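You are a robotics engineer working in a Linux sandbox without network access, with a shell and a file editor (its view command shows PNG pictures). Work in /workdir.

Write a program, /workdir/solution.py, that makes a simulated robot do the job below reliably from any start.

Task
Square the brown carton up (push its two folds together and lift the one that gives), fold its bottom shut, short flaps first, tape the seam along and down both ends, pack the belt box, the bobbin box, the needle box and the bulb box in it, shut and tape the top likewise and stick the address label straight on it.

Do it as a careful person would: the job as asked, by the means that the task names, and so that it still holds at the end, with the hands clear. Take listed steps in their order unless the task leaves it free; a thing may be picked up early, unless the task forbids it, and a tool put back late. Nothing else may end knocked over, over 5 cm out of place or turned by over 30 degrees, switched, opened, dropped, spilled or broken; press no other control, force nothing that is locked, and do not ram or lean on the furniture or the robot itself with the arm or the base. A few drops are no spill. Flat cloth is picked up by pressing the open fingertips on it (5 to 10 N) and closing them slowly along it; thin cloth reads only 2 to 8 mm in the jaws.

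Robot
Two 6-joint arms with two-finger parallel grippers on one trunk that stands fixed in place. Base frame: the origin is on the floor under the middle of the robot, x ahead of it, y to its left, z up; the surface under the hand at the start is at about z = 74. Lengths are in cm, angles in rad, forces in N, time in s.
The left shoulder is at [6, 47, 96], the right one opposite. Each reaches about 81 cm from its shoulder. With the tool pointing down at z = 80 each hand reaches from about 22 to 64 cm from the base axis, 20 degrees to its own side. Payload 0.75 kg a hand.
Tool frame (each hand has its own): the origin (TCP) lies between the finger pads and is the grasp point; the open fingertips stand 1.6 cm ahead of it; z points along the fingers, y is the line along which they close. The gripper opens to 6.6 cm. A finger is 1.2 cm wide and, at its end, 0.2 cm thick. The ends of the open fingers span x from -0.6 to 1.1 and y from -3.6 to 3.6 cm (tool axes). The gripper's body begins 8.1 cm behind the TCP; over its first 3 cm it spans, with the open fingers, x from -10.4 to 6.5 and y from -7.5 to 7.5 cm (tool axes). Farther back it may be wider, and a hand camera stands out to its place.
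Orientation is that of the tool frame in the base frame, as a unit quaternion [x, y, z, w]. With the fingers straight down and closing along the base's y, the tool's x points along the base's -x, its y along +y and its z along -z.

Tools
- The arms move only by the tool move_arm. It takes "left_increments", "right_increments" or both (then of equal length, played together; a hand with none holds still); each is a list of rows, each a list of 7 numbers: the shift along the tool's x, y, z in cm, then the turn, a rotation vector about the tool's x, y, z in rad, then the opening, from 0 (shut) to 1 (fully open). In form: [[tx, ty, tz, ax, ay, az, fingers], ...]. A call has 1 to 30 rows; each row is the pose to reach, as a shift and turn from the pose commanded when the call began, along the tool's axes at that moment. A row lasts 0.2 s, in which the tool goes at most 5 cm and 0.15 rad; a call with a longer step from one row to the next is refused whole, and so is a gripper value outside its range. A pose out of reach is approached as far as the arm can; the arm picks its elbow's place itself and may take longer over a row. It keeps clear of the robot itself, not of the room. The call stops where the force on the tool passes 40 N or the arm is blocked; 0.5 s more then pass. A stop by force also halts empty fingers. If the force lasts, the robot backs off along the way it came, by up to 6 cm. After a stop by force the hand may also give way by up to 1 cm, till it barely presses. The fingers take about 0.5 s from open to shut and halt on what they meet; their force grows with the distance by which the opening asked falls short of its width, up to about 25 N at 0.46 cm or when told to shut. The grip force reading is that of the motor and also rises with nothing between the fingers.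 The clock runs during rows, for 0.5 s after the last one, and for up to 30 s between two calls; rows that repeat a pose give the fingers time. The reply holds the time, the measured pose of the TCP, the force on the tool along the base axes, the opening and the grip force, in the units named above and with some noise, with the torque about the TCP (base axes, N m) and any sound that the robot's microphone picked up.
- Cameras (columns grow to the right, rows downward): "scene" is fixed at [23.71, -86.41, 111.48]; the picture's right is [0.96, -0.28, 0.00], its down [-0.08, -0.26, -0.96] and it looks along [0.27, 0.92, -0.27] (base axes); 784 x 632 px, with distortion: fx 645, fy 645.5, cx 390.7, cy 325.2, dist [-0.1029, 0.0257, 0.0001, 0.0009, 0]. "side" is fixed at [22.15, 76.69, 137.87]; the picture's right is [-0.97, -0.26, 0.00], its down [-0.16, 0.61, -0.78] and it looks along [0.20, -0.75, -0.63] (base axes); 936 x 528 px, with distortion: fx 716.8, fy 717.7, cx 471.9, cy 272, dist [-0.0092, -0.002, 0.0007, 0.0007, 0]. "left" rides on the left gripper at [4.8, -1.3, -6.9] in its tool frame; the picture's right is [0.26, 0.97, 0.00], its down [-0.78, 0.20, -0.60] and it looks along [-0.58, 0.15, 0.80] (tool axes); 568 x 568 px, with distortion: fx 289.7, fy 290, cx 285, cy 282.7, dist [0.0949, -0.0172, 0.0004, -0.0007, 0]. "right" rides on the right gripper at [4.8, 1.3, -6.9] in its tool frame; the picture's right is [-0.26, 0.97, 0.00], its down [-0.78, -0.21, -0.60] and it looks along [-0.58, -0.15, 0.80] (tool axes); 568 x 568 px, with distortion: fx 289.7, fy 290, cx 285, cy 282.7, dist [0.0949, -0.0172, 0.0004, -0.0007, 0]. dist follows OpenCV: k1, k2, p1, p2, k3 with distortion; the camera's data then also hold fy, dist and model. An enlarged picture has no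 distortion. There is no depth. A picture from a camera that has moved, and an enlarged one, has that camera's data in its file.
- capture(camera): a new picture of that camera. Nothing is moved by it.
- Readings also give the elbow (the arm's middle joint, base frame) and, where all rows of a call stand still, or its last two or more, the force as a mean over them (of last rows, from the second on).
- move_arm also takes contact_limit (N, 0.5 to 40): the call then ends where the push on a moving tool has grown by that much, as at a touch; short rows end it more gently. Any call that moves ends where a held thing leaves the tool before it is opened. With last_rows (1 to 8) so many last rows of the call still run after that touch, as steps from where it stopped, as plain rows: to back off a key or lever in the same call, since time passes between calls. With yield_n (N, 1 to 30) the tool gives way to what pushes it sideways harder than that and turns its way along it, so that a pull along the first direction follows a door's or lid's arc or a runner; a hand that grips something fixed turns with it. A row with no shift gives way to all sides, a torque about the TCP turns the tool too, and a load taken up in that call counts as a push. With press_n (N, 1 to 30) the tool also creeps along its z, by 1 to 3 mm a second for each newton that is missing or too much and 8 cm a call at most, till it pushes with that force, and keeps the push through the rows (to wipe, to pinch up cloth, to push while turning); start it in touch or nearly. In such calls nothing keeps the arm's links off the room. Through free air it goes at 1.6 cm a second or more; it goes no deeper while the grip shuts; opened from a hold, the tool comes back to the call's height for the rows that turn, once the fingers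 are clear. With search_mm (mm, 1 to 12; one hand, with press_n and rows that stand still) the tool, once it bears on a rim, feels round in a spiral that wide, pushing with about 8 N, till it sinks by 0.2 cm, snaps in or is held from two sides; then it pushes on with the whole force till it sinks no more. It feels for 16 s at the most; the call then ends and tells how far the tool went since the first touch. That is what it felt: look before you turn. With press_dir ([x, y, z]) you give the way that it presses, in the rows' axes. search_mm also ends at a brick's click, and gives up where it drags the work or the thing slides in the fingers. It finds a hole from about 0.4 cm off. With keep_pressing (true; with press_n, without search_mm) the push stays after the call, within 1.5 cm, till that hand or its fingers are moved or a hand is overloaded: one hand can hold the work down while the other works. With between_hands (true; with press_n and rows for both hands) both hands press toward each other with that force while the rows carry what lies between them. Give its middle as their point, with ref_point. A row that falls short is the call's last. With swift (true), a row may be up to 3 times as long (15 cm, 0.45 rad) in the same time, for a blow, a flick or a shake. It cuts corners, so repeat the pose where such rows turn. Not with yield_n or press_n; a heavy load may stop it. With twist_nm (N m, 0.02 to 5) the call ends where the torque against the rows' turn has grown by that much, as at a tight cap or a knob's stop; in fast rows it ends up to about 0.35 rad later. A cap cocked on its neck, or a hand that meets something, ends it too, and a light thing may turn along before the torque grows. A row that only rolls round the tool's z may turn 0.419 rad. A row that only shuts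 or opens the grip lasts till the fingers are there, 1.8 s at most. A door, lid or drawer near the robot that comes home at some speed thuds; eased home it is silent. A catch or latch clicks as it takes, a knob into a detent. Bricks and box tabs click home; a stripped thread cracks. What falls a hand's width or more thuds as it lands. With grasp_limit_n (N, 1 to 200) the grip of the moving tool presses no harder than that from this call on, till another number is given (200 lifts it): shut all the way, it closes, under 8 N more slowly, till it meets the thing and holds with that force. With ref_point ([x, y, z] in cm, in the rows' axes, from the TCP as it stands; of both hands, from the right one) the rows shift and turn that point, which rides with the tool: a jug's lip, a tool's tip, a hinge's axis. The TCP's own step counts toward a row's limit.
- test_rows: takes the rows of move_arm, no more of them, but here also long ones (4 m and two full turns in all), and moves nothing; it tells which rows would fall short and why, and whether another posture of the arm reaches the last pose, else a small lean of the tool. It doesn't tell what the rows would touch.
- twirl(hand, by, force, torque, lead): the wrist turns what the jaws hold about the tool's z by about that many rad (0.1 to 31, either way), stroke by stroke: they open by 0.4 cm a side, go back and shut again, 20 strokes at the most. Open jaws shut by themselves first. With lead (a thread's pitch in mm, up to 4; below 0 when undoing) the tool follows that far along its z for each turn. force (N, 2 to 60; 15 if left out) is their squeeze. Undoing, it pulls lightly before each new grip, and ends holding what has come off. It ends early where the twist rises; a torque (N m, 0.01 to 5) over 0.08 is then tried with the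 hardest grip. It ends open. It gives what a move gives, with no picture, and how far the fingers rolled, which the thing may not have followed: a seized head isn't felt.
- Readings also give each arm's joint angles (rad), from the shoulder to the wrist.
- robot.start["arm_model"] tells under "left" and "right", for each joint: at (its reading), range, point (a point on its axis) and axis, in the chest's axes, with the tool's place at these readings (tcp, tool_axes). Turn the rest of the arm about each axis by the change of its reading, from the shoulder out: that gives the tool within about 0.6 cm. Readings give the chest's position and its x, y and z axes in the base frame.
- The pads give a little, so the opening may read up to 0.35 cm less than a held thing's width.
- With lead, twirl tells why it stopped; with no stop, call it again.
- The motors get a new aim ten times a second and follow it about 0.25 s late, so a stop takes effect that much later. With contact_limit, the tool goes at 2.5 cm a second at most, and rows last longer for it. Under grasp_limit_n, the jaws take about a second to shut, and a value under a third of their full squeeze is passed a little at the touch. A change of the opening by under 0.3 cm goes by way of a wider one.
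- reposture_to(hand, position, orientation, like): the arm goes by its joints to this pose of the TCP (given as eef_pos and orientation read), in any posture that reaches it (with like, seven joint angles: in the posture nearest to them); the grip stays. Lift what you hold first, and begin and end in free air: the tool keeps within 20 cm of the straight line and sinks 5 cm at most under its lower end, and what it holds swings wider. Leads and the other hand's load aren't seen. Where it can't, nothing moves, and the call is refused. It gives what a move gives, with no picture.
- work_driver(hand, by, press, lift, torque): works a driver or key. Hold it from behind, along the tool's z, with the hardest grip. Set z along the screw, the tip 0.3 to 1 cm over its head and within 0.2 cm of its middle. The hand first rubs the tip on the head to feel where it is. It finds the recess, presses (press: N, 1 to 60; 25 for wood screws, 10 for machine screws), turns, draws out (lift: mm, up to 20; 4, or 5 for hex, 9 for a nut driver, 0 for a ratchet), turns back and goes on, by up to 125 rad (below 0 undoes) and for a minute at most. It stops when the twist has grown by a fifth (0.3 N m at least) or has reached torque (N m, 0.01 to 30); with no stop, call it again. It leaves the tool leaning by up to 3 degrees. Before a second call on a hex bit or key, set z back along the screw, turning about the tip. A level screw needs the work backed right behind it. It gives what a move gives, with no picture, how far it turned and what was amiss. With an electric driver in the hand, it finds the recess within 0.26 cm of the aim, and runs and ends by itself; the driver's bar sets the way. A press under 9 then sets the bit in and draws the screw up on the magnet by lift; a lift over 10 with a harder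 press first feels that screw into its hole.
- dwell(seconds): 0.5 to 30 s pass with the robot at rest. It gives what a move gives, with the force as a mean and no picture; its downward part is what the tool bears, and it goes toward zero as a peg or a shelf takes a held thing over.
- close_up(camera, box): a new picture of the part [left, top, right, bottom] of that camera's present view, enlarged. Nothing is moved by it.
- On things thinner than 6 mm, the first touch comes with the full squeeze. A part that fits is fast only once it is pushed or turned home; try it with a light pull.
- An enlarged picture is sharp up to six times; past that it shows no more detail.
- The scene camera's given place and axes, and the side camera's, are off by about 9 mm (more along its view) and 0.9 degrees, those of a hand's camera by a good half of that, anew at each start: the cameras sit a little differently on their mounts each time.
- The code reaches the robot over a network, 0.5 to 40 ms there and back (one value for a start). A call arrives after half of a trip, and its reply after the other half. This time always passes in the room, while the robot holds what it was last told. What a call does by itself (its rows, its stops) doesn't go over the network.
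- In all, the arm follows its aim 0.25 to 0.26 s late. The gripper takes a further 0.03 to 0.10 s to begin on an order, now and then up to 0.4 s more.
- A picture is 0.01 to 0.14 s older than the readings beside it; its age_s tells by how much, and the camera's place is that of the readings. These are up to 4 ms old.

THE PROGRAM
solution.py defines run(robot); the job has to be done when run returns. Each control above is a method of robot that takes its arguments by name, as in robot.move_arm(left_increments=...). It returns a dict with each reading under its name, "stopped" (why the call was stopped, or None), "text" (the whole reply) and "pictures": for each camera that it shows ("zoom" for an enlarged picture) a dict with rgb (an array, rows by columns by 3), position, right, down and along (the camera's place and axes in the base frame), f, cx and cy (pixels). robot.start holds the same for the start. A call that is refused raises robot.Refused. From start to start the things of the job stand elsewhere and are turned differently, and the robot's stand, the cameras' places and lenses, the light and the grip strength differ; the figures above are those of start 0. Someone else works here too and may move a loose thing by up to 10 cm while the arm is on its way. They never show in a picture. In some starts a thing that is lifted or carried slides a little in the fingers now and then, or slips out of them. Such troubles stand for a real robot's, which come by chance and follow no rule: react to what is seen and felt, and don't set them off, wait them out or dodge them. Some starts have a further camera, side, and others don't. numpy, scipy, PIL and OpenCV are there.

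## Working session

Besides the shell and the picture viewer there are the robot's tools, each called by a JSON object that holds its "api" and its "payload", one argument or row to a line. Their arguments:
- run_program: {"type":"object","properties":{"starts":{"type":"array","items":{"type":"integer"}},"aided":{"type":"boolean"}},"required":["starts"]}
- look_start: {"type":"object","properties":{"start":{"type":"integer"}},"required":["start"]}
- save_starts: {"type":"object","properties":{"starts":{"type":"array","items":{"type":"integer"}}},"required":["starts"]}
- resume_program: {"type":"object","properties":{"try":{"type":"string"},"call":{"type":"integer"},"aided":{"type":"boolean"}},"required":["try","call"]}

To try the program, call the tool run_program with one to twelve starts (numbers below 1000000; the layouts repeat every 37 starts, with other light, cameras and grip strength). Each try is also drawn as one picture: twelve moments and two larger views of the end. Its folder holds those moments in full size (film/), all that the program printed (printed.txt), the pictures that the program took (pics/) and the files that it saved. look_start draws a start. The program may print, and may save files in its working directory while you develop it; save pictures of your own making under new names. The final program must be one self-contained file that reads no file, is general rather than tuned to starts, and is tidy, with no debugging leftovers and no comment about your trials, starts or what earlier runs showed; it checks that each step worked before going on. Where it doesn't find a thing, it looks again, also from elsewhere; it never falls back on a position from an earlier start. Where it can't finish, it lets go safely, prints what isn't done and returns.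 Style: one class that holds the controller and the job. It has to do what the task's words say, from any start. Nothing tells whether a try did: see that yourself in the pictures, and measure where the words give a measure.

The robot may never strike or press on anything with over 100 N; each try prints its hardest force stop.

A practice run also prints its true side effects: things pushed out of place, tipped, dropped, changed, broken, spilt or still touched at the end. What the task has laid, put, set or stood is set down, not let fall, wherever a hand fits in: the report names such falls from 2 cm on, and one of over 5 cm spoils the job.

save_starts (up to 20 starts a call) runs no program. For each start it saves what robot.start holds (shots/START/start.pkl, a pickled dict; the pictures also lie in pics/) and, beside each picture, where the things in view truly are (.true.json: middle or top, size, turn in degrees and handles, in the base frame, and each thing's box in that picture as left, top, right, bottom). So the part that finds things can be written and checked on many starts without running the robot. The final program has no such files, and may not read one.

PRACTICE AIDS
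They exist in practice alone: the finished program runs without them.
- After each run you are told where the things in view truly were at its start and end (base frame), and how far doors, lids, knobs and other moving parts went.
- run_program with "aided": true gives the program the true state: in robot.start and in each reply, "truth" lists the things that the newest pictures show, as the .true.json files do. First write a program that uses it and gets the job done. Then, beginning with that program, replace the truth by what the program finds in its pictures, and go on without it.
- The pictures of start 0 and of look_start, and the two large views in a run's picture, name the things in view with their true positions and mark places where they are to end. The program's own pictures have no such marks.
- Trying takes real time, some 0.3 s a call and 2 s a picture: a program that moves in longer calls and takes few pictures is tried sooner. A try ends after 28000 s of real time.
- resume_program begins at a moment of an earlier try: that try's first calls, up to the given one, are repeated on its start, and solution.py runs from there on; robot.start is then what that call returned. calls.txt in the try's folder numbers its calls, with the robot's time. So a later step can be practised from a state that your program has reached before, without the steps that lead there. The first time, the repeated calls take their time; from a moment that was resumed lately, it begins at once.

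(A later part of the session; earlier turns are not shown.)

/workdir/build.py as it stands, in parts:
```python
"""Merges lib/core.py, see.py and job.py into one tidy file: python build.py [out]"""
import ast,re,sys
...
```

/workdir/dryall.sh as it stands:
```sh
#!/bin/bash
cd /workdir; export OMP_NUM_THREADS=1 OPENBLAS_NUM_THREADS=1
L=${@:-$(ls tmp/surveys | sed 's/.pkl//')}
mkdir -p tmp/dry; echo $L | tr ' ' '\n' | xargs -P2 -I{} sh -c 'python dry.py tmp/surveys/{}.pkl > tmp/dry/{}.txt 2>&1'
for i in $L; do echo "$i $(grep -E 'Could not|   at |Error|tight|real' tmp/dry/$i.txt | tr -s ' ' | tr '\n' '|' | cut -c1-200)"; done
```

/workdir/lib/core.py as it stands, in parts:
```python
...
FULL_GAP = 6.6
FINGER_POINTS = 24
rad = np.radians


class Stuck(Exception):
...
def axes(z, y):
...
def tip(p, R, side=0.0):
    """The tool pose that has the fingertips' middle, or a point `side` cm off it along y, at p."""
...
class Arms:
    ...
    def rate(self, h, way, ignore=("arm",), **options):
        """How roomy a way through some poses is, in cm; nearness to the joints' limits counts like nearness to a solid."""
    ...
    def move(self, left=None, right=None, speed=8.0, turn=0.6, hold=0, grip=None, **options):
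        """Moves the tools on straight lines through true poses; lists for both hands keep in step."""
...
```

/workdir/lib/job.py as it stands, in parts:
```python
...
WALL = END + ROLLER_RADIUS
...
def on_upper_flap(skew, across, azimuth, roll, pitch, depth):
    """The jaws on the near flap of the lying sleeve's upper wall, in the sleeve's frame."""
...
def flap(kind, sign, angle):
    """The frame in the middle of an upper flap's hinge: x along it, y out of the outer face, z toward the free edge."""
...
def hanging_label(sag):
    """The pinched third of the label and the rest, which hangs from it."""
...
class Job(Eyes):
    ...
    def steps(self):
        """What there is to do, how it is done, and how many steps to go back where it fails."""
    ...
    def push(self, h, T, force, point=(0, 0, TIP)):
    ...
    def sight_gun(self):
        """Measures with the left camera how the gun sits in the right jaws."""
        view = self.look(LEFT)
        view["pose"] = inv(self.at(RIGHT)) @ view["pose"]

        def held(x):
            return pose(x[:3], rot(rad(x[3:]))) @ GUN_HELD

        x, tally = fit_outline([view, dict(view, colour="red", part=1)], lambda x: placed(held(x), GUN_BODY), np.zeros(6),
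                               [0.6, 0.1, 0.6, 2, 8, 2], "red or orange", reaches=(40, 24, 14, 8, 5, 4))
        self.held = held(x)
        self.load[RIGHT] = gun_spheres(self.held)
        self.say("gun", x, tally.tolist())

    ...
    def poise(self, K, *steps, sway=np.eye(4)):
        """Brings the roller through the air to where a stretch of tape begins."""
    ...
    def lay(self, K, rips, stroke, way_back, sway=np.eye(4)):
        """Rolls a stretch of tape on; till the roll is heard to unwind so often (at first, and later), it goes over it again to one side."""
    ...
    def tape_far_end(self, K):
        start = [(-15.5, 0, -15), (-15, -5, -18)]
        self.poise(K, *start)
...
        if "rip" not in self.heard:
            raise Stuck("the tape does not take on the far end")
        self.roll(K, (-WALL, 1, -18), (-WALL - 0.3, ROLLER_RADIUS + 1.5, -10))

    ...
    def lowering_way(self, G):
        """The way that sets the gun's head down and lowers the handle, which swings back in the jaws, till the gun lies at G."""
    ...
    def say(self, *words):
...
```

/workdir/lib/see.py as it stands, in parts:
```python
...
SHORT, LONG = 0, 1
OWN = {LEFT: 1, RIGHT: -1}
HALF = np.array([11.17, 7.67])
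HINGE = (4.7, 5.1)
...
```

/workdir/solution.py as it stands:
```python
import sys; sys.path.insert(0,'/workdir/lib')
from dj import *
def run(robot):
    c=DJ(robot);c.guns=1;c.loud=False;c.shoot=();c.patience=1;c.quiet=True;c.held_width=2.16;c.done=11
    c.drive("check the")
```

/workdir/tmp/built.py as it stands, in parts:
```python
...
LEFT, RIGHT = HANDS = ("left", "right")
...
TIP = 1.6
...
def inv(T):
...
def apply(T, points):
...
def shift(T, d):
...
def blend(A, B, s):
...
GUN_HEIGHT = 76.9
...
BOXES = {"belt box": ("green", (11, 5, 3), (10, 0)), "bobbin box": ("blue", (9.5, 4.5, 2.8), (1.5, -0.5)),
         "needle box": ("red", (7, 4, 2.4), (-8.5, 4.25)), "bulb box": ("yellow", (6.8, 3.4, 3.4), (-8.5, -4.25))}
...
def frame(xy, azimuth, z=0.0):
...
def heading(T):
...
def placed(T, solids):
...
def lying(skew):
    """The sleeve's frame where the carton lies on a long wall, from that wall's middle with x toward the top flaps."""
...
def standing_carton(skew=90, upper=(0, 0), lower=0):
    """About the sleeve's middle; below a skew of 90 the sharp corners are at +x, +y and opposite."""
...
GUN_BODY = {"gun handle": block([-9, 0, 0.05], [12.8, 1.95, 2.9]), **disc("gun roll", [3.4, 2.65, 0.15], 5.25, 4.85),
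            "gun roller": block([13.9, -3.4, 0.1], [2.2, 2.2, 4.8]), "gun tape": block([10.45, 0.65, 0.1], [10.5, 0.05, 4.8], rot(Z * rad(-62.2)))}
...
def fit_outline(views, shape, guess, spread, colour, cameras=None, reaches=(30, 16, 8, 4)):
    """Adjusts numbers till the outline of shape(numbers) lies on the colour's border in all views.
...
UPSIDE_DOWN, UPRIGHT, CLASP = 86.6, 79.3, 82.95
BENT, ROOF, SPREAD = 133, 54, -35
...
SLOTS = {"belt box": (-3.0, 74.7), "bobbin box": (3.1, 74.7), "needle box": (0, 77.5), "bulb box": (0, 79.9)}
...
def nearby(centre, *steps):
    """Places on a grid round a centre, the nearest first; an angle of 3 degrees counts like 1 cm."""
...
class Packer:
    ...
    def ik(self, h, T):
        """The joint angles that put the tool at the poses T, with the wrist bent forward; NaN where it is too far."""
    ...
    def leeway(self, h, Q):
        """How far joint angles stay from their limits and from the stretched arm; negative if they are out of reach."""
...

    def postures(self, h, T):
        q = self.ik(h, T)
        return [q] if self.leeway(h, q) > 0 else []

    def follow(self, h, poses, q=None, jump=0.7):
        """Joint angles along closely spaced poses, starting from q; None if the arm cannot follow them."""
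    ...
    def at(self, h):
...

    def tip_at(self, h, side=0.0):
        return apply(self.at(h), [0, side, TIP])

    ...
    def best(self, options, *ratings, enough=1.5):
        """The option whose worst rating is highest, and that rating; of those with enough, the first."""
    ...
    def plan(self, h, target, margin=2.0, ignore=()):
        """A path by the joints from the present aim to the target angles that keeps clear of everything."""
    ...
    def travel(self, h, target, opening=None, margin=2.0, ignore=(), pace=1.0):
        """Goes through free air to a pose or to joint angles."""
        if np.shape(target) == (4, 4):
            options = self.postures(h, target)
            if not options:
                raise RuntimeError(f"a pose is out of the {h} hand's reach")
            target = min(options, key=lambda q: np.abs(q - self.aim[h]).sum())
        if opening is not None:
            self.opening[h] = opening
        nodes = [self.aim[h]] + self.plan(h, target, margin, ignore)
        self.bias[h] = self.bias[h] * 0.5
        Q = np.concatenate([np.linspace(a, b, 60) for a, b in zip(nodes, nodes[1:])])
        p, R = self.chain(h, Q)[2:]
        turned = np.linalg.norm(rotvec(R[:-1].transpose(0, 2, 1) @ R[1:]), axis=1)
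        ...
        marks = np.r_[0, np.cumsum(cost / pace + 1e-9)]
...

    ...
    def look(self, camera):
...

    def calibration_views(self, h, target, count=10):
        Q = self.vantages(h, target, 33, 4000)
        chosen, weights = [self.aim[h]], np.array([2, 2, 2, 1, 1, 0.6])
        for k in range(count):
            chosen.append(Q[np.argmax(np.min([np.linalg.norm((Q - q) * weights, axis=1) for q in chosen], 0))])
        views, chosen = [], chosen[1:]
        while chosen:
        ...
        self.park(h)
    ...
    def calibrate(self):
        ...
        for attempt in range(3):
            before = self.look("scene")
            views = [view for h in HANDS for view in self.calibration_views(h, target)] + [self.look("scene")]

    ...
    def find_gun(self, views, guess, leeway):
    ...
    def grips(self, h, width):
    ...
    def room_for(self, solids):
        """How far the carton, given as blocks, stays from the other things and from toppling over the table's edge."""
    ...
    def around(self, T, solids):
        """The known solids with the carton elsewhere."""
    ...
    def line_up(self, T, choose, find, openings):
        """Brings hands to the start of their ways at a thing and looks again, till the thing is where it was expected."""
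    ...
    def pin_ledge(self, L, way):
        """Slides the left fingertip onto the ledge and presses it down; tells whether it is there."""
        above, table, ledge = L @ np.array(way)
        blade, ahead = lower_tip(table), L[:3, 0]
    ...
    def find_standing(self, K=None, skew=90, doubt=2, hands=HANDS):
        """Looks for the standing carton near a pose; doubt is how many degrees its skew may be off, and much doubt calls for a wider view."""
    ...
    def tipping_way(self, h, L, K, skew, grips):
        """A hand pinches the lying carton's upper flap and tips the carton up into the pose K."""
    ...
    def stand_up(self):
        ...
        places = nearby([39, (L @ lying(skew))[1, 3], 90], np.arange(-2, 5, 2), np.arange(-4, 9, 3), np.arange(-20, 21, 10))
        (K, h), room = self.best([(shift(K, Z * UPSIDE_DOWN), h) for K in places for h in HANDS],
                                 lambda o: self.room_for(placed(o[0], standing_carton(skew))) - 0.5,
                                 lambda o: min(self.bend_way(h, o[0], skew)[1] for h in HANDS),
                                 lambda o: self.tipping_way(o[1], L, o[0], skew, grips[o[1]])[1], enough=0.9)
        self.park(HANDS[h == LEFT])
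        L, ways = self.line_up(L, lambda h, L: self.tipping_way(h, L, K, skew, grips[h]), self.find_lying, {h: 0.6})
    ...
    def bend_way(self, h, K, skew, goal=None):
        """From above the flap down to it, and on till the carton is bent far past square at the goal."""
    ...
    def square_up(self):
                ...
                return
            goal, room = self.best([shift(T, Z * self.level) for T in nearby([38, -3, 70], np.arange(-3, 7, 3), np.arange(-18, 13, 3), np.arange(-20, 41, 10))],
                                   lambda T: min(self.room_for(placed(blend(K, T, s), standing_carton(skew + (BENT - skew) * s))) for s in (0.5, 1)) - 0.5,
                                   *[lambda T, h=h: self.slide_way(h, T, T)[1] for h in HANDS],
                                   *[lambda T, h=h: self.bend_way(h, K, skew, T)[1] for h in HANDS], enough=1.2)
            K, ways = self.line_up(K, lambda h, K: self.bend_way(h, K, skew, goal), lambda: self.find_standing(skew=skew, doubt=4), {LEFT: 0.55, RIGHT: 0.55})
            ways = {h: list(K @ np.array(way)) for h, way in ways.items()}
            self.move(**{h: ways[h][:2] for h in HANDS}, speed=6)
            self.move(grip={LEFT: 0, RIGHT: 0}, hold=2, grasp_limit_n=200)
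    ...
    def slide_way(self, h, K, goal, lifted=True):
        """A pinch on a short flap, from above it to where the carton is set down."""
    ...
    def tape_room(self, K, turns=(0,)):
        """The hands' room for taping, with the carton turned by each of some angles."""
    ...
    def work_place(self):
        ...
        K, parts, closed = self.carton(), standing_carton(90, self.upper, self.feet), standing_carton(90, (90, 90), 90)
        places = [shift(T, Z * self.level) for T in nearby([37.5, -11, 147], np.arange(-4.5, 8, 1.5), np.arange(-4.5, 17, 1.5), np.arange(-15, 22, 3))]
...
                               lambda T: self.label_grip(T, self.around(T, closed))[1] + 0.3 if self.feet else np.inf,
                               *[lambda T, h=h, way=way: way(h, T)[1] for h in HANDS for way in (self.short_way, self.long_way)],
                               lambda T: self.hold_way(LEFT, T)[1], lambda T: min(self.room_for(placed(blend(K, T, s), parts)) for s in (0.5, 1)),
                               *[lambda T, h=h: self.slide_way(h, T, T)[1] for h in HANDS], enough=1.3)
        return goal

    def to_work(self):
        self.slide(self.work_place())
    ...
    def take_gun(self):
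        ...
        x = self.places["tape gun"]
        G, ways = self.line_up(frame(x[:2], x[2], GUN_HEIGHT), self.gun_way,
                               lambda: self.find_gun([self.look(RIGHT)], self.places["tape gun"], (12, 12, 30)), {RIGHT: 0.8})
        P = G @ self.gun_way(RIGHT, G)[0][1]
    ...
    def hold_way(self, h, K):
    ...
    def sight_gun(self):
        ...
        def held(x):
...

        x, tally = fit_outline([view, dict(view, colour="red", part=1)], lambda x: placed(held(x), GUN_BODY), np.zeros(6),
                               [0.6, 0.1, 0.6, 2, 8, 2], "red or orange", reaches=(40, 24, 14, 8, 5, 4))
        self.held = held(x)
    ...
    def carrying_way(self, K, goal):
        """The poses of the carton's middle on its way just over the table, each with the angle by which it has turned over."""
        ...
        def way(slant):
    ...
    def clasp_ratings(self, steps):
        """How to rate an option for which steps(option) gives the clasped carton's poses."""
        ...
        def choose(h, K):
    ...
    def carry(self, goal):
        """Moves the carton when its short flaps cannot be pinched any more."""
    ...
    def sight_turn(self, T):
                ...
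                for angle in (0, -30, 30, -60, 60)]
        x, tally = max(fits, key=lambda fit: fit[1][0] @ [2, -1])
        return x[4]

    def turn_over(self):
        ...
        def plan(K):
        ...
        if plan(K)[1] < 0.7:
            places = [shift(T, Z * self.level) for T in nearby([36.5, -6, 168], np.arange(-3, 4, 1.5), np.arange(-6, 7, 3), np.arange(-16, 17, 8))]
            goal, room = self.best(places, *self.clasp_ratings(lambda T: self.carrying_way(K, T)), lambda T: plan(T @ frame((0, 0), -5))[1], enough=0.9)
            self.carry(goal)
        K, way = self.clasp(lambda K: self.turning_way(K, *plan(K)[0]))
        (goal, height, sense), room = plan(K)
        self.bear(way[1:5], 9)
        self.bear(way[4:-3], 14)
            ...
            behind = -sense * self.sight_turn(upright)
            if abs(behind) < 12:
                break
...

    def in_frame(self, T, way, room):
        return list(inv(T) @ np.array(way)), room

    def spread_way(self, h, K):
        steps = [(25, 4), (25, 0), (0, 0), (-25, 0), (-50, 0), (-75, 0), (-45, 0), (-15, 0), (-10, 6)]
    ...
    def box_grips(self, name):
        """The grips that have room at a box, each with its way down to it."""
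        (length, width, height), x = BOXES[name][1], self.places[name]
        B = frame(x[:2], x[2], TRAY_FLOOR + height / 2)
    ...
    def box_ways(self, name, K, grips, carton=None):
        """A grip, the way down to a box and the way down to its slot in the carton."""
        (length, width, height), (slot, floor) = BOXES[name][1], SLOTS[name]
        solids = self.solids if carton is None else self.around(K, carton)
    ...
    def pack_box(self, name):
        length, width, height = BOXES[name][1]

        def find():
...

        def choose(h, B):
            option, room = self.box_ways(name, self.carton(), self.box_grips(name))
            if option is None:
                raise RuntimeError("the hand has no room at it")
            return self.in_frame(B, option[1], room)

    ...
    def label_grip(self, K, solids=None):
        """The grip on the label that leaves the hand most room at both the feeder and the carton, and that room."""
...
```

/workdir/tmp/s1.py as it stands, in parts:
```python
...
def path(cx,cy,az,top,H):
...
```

```bash
cd /workdir; python - <<'EOF'
def sub(p,pairs):
    s=open(p).read()
    for a,b in pairs:
        assert s.count(a)==1,(a,s.count(a))
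        s=s.replace(a,b)
    open(p,'w').write(s)
sub('lib/see.py',[('        for k in range(count):\n            chosen.append','        while len(chosen) <= count:\n            chosen.append'),
 ('            before = self.look("scene")\n',''),
 ('''    def calibration_views(self, h, target, count=10):
''','''    def calibration_views(self, h, target, count=10):
        """Pictures of a point from postures that are as unlike as can be."""
''')])
sub('lib/core.py',[('''    def postures(self, h, T):
        q = self.ik(h, T)
        return [q] if self.leeway(h, q) > 0 else []

''',''),
('''            options = self.postures(h, target)
            if not options:
                raise Stuck(f"a pose is out of the {h} hand's reach")
            target = min(options, key=lambda q: np.abs(q - self.aim[h]).sum())
''','''            target = self.ik(h, target)
            if self.leeway(h, target) <= 0:
                raise Stuck(f"a pose is out of the {h} hand's reach")
'''),
('''    def tip_at(self, h, side=0.0):
        return apply(self.at(h), [0, side, TIP])''','''    def tip_at(self, h):
        return apply(self.at(h), Z * TIP)''')])
sub('lib/job.py',[('above, table, ledge = L @ np.array(way)','above, table = L @ np.array(way[:2])'),
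('''        (K, h), room = self.best([(shift(K, Z * UPSIDE_DOWN), h) for K in places for h in HANDS],
                                 lambda o: self.room_for(placed(o[0], standing_carton(skew))) - 0.5,
                                 lambda o: min(self.bend_way(h, o[0], skew)[1] for h in HANDS),
                                 lambda o: self.tipping_way(o[1], L, o[0], skew, grips[o[1]])[1], enough=0.9)
        self.say("stand at", K[:2, 3], heading(K), h, room)''','''        K, h = self.best([(shift(K, Z * UPSIDE_DOWN), h) for K in places for h in HANDS],
                         lambda o: self.room_for(placed(o[0], standing_carton(skew))) - 0.5,
                         lambda o: min(self.bend_way(h, o[0], skew)[1] for h in HANDS),
                         lambda o: self.tipping_way(o[1], L, o[0], skew, grips[o[1]])[1], enough=0.9)[0]
        self.say("stand at", K[:2, 3], heading(K), h)'''),
('''            goal, room = self.best([shift(T, Z * self.level) for T in nearby([38, -3, 70], np.arange(-3, 7, 3), np.arange(-18, 13, 3), np.arange(-20, 41, 10))],
                                   lambda T: min(self.room_for(placed(blend(K, T, s), standing_carton(skew + (BENT - skew) * s))) for s in (0.5, 1)) - 0.5,
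                                   *[lambda T, h=h: self.slide_way(h, T, T)[1] for h in HANDS],
                                   *[lambda T, h=h: self.bend_way(h, K, skew, T)[1] for h in HANDS], enough=1.2)
            self.say("bend at", goal[:2, 3], heading(goal), room)
            K, ways = self.line_up(K, lambda h, K: self.bend_way(h, K, skew, goal), lambda: self.find_standing(skew=skew, doubt=4), {LEFT: 0.55, RIGHT: 0.55})
''','''            places = nearby([38, -3, 70], np.arange(-3, 7, 3), np.arange(-18, 13, 3), np.arange(-20, 41, 10))
            shapes = {share: standing_carton(skew + (BENT - skew) * share) for share in (0.5, 1)}
            goal = self.best([shift(T, Z * self.level) for T in places],
                             lambda T: min(self.room_for(placed(blend(K, T, share), shape)) for share, shape in shapes.items()) - 0.5,
                             *[lambda T, h=h: self.slide_way(h, T, T)[1] for h in HANDS],
                             *[lambda T, h=h: self.bend_way(h, K, skew, T)[1] for h in HANDS], enough=1.2)[0]
            self.say("bend at", goal[:2, 3], heading(goal))
            K, ways = self.line_up(K, lambda h, K: self.bend_way(h, K, skew, goal), lambda: self.find_standing(skew=skew, doubt=4),
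                                   {LEFT: 0.55, RIGHT: 0.55})
'''),
('''        places = [shift(T, Z * self.level) for T in nearby([37.5, -11, 147], np.arange(-4.5, 8, 1.5), np.arange(-4.5, 17, 1.5), np.arange(-15, 22, 3))]
        goal, room = self.best(places, lambda T: self.tape_room(T, (-2, 0) if self.feet else (-7, 2)),
                               lambda T: self.label_grip(T, self.around(T, closed))[1] + 0.3 if self.feet else np.inf,
                               *[lambda T, h=h, way=way: way(h, T)[1] for h in HANDS for way in (self.short_way, self.long_way)],
                               lambda T: self.hold_way(LEFT, T)[1], lambda T: min(self.room_for(placed(blend(K, T, s), parts)) for s in (0.5, 1)),
                               *[lambda T, h=h: self.slide_way(h, T, T)[1] for h in HANDS], enough=1.3)
        self.say("work at", goal[:2, 3], heading(goal), room)
        return goal
''','''        places = nearby([37.5, -11, 147], np.arange(-4.5, 8, 1.5), np.arange(-4.5, 17, 1.5), np.arange(-15, 22, 3))
        return self.best([shift(T, Z * self.level) for T in places], lambda T: self.tape_room(T, (-2, 0) if self.feet else (-7, 2)),
                         lambda T: self.label_grip(T, self.around(T, closed))[1] + 0.3 if self.feet else np.inf,
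                         *[lambda T, h=h, way=way: way(h, T)[1] for h in HANDS for way in (self.short_way, self.long_way)],
                         lambda T: self.hold_way(LEFT, T)[1], lambda T: min(self.room_for(placed(blend(K, T, s), parts)) for s in (0.5, 1)),
                         *[lambda T, h=h: self.slide_way(h, T, T)[1] for h in HANDS], enough=1.3)[0]
'''),
('''        G, ways = self.line_up(frame(x[:2], x[2], GUN_HEIGHT), self.gun_way,
                               lambda: self.find_gun([self.look(RIGHT)], self.places["tape gun"], (12, 12, 30)), {RIGHT: 0.8})''',
'''        G = self.line_up(frame(x[:2], x[2], GUN_HEIGHT), self.gun_way,
                         lambda: self.find_gun([self.look(RIGHT)], self.places["tape gun"], (12, 12, 30)), {RIGHT: 0.8})[0]'''),
('''        x, tally = fit_outline([view, dict(view, colour="red", part=1)], lambda x: placed(held(x), GUN_BODY), np.zeros(6),
                               [0.6, 0.1, 0.6, 2, 8, 2], "red or orange", reaches=(40, 24, 14, 8, 5, 4))''',
'''        x = fit_outline([view, dict(view, colour="red", part=1)], lambda x: placed(held(x), GUN_BODY), np.zeros(6),
                        [0.6, 0.1, 0.6, 2, 8, 2], "red or orange", reaches=(40, 24, 14, 8, 5, 4))[0]'''),
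('self.say("gun", x, tally.tolist())','self.say("gun", x)'),
('''        x, tally = max(fits, key=lambda fit: fit[1][0] @ [2, -1])
        self.say("turn", x, tally)
        return x[4]''','''        return max(fits, key=lambda fit: fit[1][0] @ [2, -1])[0][4]'''),
('''            places = [shift(T, Z * self.level) for T in nearby([36.5, -6, 168], np.arange(-3, 4, 1.5), np.arange(-6, 7, 3), np.arange(-16, 17, 8))]
            goal, room = self.best(places, *self.clasp_ratings(lambda T: self.carrying_way(K, T)), lambda T: plan(T @ frame((0, 0), -5))[1], enough=0.9)
            self.say("carry to", goal[:2, 3], heading(goal), room)
            self.carry(goal)''','''            places = nearby([36.5, -6, 168], np.arange(-3, 4, 1.5), np.arange(-6, 7, 3), np.arange(-16, 17, 8))
            self.carry(self.best([shift(T, Z * self.level) for T in places], *self.clasp_ratings(lambda T: self.carrying_way(K, T)),
                                 lambda T: plan(T @ frame((0, 0), -5))[1], enough=0.9)[0])'''),
('''        (goal, height, sense), room = plan(K)
        self.say("turn", goal[:2, 3], height, sense, room, self.slants)''','''        goal, height, sense = plan(K)[0]
        self.say("turn", goal[:2, 3], height, sense, self.slants)'''),
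('''            if abs(behind) < 12:''','''            self.say("behind", behind)
            if abs(behind) < 12:'''),
('(length, width, height), x = BOXES[name][1], self.places[name]','height, x = BOXES[name][1][2], self.places[name]'),
('(length, width, height), (slot, floor) = BOXES[name][1], SLOTS[name]','(width, height), (slot, floor) = BOXES[name][1][1:], SLOTS[name]'),
('        length, width, height = BOXES[name][1]\n','        length, width = BOXES[name][1][:2]\n'),
('''        def choose(h, B):
            option''','''        def choose(_, B):
            option'''),
('''            return self.in_frame(B, option[1], room)''','''            return list(inv(B) @ np.array(option[1])), room'''),
('''    def in_frame(self, T, way, room):
        return list(inv(T) @ np.array(way)), room

''',''),
])
EOF
python build.py tmp/built.py; python tmp/lint.py tmp/built.py; awk 'length>150{print NR": "$0}' tmp/built.py; grep -n "postures\|tip_at(.*,.*[0-9])" lib/job.py lib/see.py lib/dj.py | head
```

```text
1899 lines, widest 170
[1143, 1247, 1258, 1337, 1395, 1533, 1541, 1580, 1854]
1143:             self.move(**{h: [self.push(h, T, np.clip((way[-1] - way[1])[:3, 3], -1.5, 1.5) - 5 * Z) for T in way[2:]] for h, way in ways.items()}, speed=4, hold=1)
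1247:         rooms = [min(self.rate(h, [L @ lying(skew) @ on_upper_flap(*grip, depth) for depth in (-1.5, 2.7)], touch=("carton",), opening=0.6, solids=solids), 1.2)
1258:                 + [T @ on_upper_flap(*grip, pitch - k * (pitch > 8), 2.7) for k, T in enumerate(way)] + [way[-1] @ on_upper_flap(*grip, pitch - 7, -1.8)]
1337:         ways = [[inv(K) @ shift(blend(K, goal, share), Z * z) @ tip([s * HALF[SHORT], 0, HINGE[SHORT] + 4.5], axes(-Z + Y * s * np.tan(rad(slant)), X * roll))
1395:         pushes = {h: [self.push(h, K @ T, -(K @ flap(kind, OWN[h] * (1 - 2 * kind), a))[:3, 1] * np.interp(a, [angles[0], 40 + angles[0] / 2, angles[-1]], [0, 2, force]))
1533:         self.lay(K, (1, 1), [(-WALL, height, -18, force) for height, force in ((-5, 2), (-5, 6.5), (-0.7, 6.5), (0.5, 4))], [(-WALL, 0.5, -18), *start])
1541:             return self.lay(T, (rips, rips), [(along, top, angle, 0, force) for along, angle in steps], [(along, top + 1.8, angle) for along, angle in steps[::-1]])
1580:         G = self.best(places, lambda G: self.rate(RIGHT, self.lowering_way(G), ("arm", "gun", "table"), opening=0.8, load=np.zeros((0, 4))), enough=0.3)[0]
1854:             x, tally = fit_outline(views[-1:], lambda x: placed(T @ frame(x[:2], x[2]), hanging_label(x[3])), [0, 0, 0, 14], [0.7, 0.7, 6, 4], "white",
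lib/see.py:266:        """Free postures from which a hand's camera sees a point from about that far, beside its fingers."""
lib/see.py:303:        """Pictures of a point from postures that are as unlike as can be."""
lib/dj.py:58:        elif s.loud: print(tag,'#%d'%s.n,*[f"{h[0]}: tip {s.tip_at(h)} err {s.at(h)[:3,3]-s.goal(h)[:3,3]} F {s.force(h).round(0)} g {s.gap(h)}" for h in hands])
```

```bash
cd /workdir; cat > tmp/sub.py <<'EOF'
def sub(p,pairs):
    p='/workdir/'+p;s=open(p).read()
    for a,b in pairs:
        assert s.count(a)==1,(a,s.count(a))
        s=s.replace(a,b)
    open(p,'w').write(s)
EOF
python - <<'EOF'
import sys;sys.path.insert(0,'tmp')
from sub import sub
sub('lib/job.py',[
('''            self.move(**{h: [self.push(h, T, np.clip((way[-1] - way[1])[:3, 3], -1.5, 1.5) - 5 * Z) for T in way[2:]] for h, way in ways.items()}, speed=4, hold=1)''',
'''            pulls = {h: np.clip((way[-1] - way[1])[:3, 3], -1.5, 1.5) for h, way in ways.items()}
            self.move(**{h: [self.push(h, T, pulls[h] - 5 * Z) for T in way[2:]] for h, way in ways.items()}, speed=4, hold=1)'''),
('''        rooms = [min(self.rate(h, [L @ lying(skew) @ on_upper_flap(*grip, depth) for depth in (-1.5, 2.7)], touch=("carton",), opening=0.6, solids=solids), 1.2)
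                 for grip in grips]''','''        ways = [[L @ lying(skew) @ on_upper_flap(*grip, depth) for depth in (-1.5, 2.7)] for grip in grips]
        rooms = [min(self.rate(h, way, touch=("carton",), opening=0.6, solids=solids), 1.2) for way in ways]'''),
('''for k, T in enumerate(way)] + [way[-1] @ on_upper_flap(*grip, pitch - 7, -1.8)]
                for *grip, pitch in grips)''','''for k, T in enumerate(way)]
                + [way[-1] @ on_upper_flap(*grip, pitch - 7, -1.8)] for *grip, pitch in grips)'''),
('''        ways = [[inv(K) @ shift(blend(K, goal, share), Z * z) @ tip([s * HALF[SHORT], 0, HINGE[SHORT] + 4.5], axes(-Z + Y * s * np.tan(rad(slant)), X * roll))
                 for share, z in steps] for slant in (10, 22, 35, 0, -12) for roll in (-s, s)]''',
'''        grips = [tip([s * HALF[SHORT], 0, HINGE[SHORT] + 4.5], axes(-Z + Y * s * np.tan(rad(slant)), X * roll))
                 for slant in (10, 22, 35, 0, -12) for roll in (-s, s)]
        ways = [[inv(K) @ shift(blend(K, goal, share), Z * z) @ grip for share, z in steps] for grip in grips]'''),
('''        pushes = {h: [self.push(h, K @ T, -(K @ flap(kind, OWN[h] * (1 - 2 * kind), a))[:3, 1] * np.interp(a, [angles[0], 40 + angles[0] / 2, angles[-1]], [0, 2, force]))
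                      for T, a in zip(ways[h][2:], angles)] for h in HANDS}''',
'''        forces = np.interp(angles, [angles[0], 40 + angles[0] / 2, angles[-1]], [0, 2, force])
        pushes = {h: [self.push(h, K @ T, -(K @ flap(kind, OWN[h] * (1 - 2 * kind), angle))[:3, 1] * force)
                      for T, angle, force in zip(ways[h][2:], angles, forces)] for h in HANDS}'''),
('''        self.poise(K, *start)
        self.lay(K, (1, 1), [(-WALL, height, -18, force) for height, force in ((-5, 2), (-5, 6.5), (-0.7, 6.5), (0.5, 4))], [(-WALL, 0.5, -18), *start])''',
'''        stroke = [(-WALL, height, -18, force) for height, force in ((-5, 2), (-5, 6.5), (-0.7, 6.5), (0.5, 4))]
        self.poise(K, *start)
        self.lay(K, (1, 1), stroke, [(-WALL, 0.5, -18), *start])'''),
('''            return self.lay(T, (rips, rips), [(along, top, angle, 0, force) for along, angle in steps], [(along, top + 1.8, angle) for along, angle in steps[::-1]])''',
'''            return self.lay(T, (rips, rips), [(along, top, angle, 0, force) for along, angle in steps],
                            [(along, top + 1.8, angle) for along, angle in steps[::-1]])'''),
('''        G = self.best(places, lambda G: self.rate(RIGHT, self.lowering_way(G), ("arm", "gun", "table"), opening=0.8, load=np.zeros((0, 4))), enough=0.3)[0]''',
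'''        G = self.best(places, lambda G: self.rate(RIGHT, self.lowering_way(G), ("arm", "gun", "table"), opening=0.8, load=NO_LOAD), enough=0.3)[0]'''),
('''hanging_label(x[3])), [0, 0, 0, 14], [0.7, 0.7, 6, 4], "white",
                                   reaches=''','''hanging_label(x[3])), [0, 0, 0, 14], [0.7, 0.7, 6, 4],
                                   "white", reaches='''),
])
for f in('lib/job.py','lib/core.py'):
    s=open(f).read().replace('np.zeros((0, 4))','NO_LOAD')
    if 'core' in f: s=s.replace('FINGER_POINTS = 24\n','FINGER_POINTS = 24\nNO_LOAD = np.zeros((0, 4))\n')
    open(f,'w').write(s)
EOF
./dryall.sh 04 17; python build.py; python tmp/lint.py solution.py; cp solution.py built_v1.py; cp lib/job.py lib/job_v10.py
```

```text
04 real 29s|
17 real 35s|
1905 lines, widest 150
[]
```

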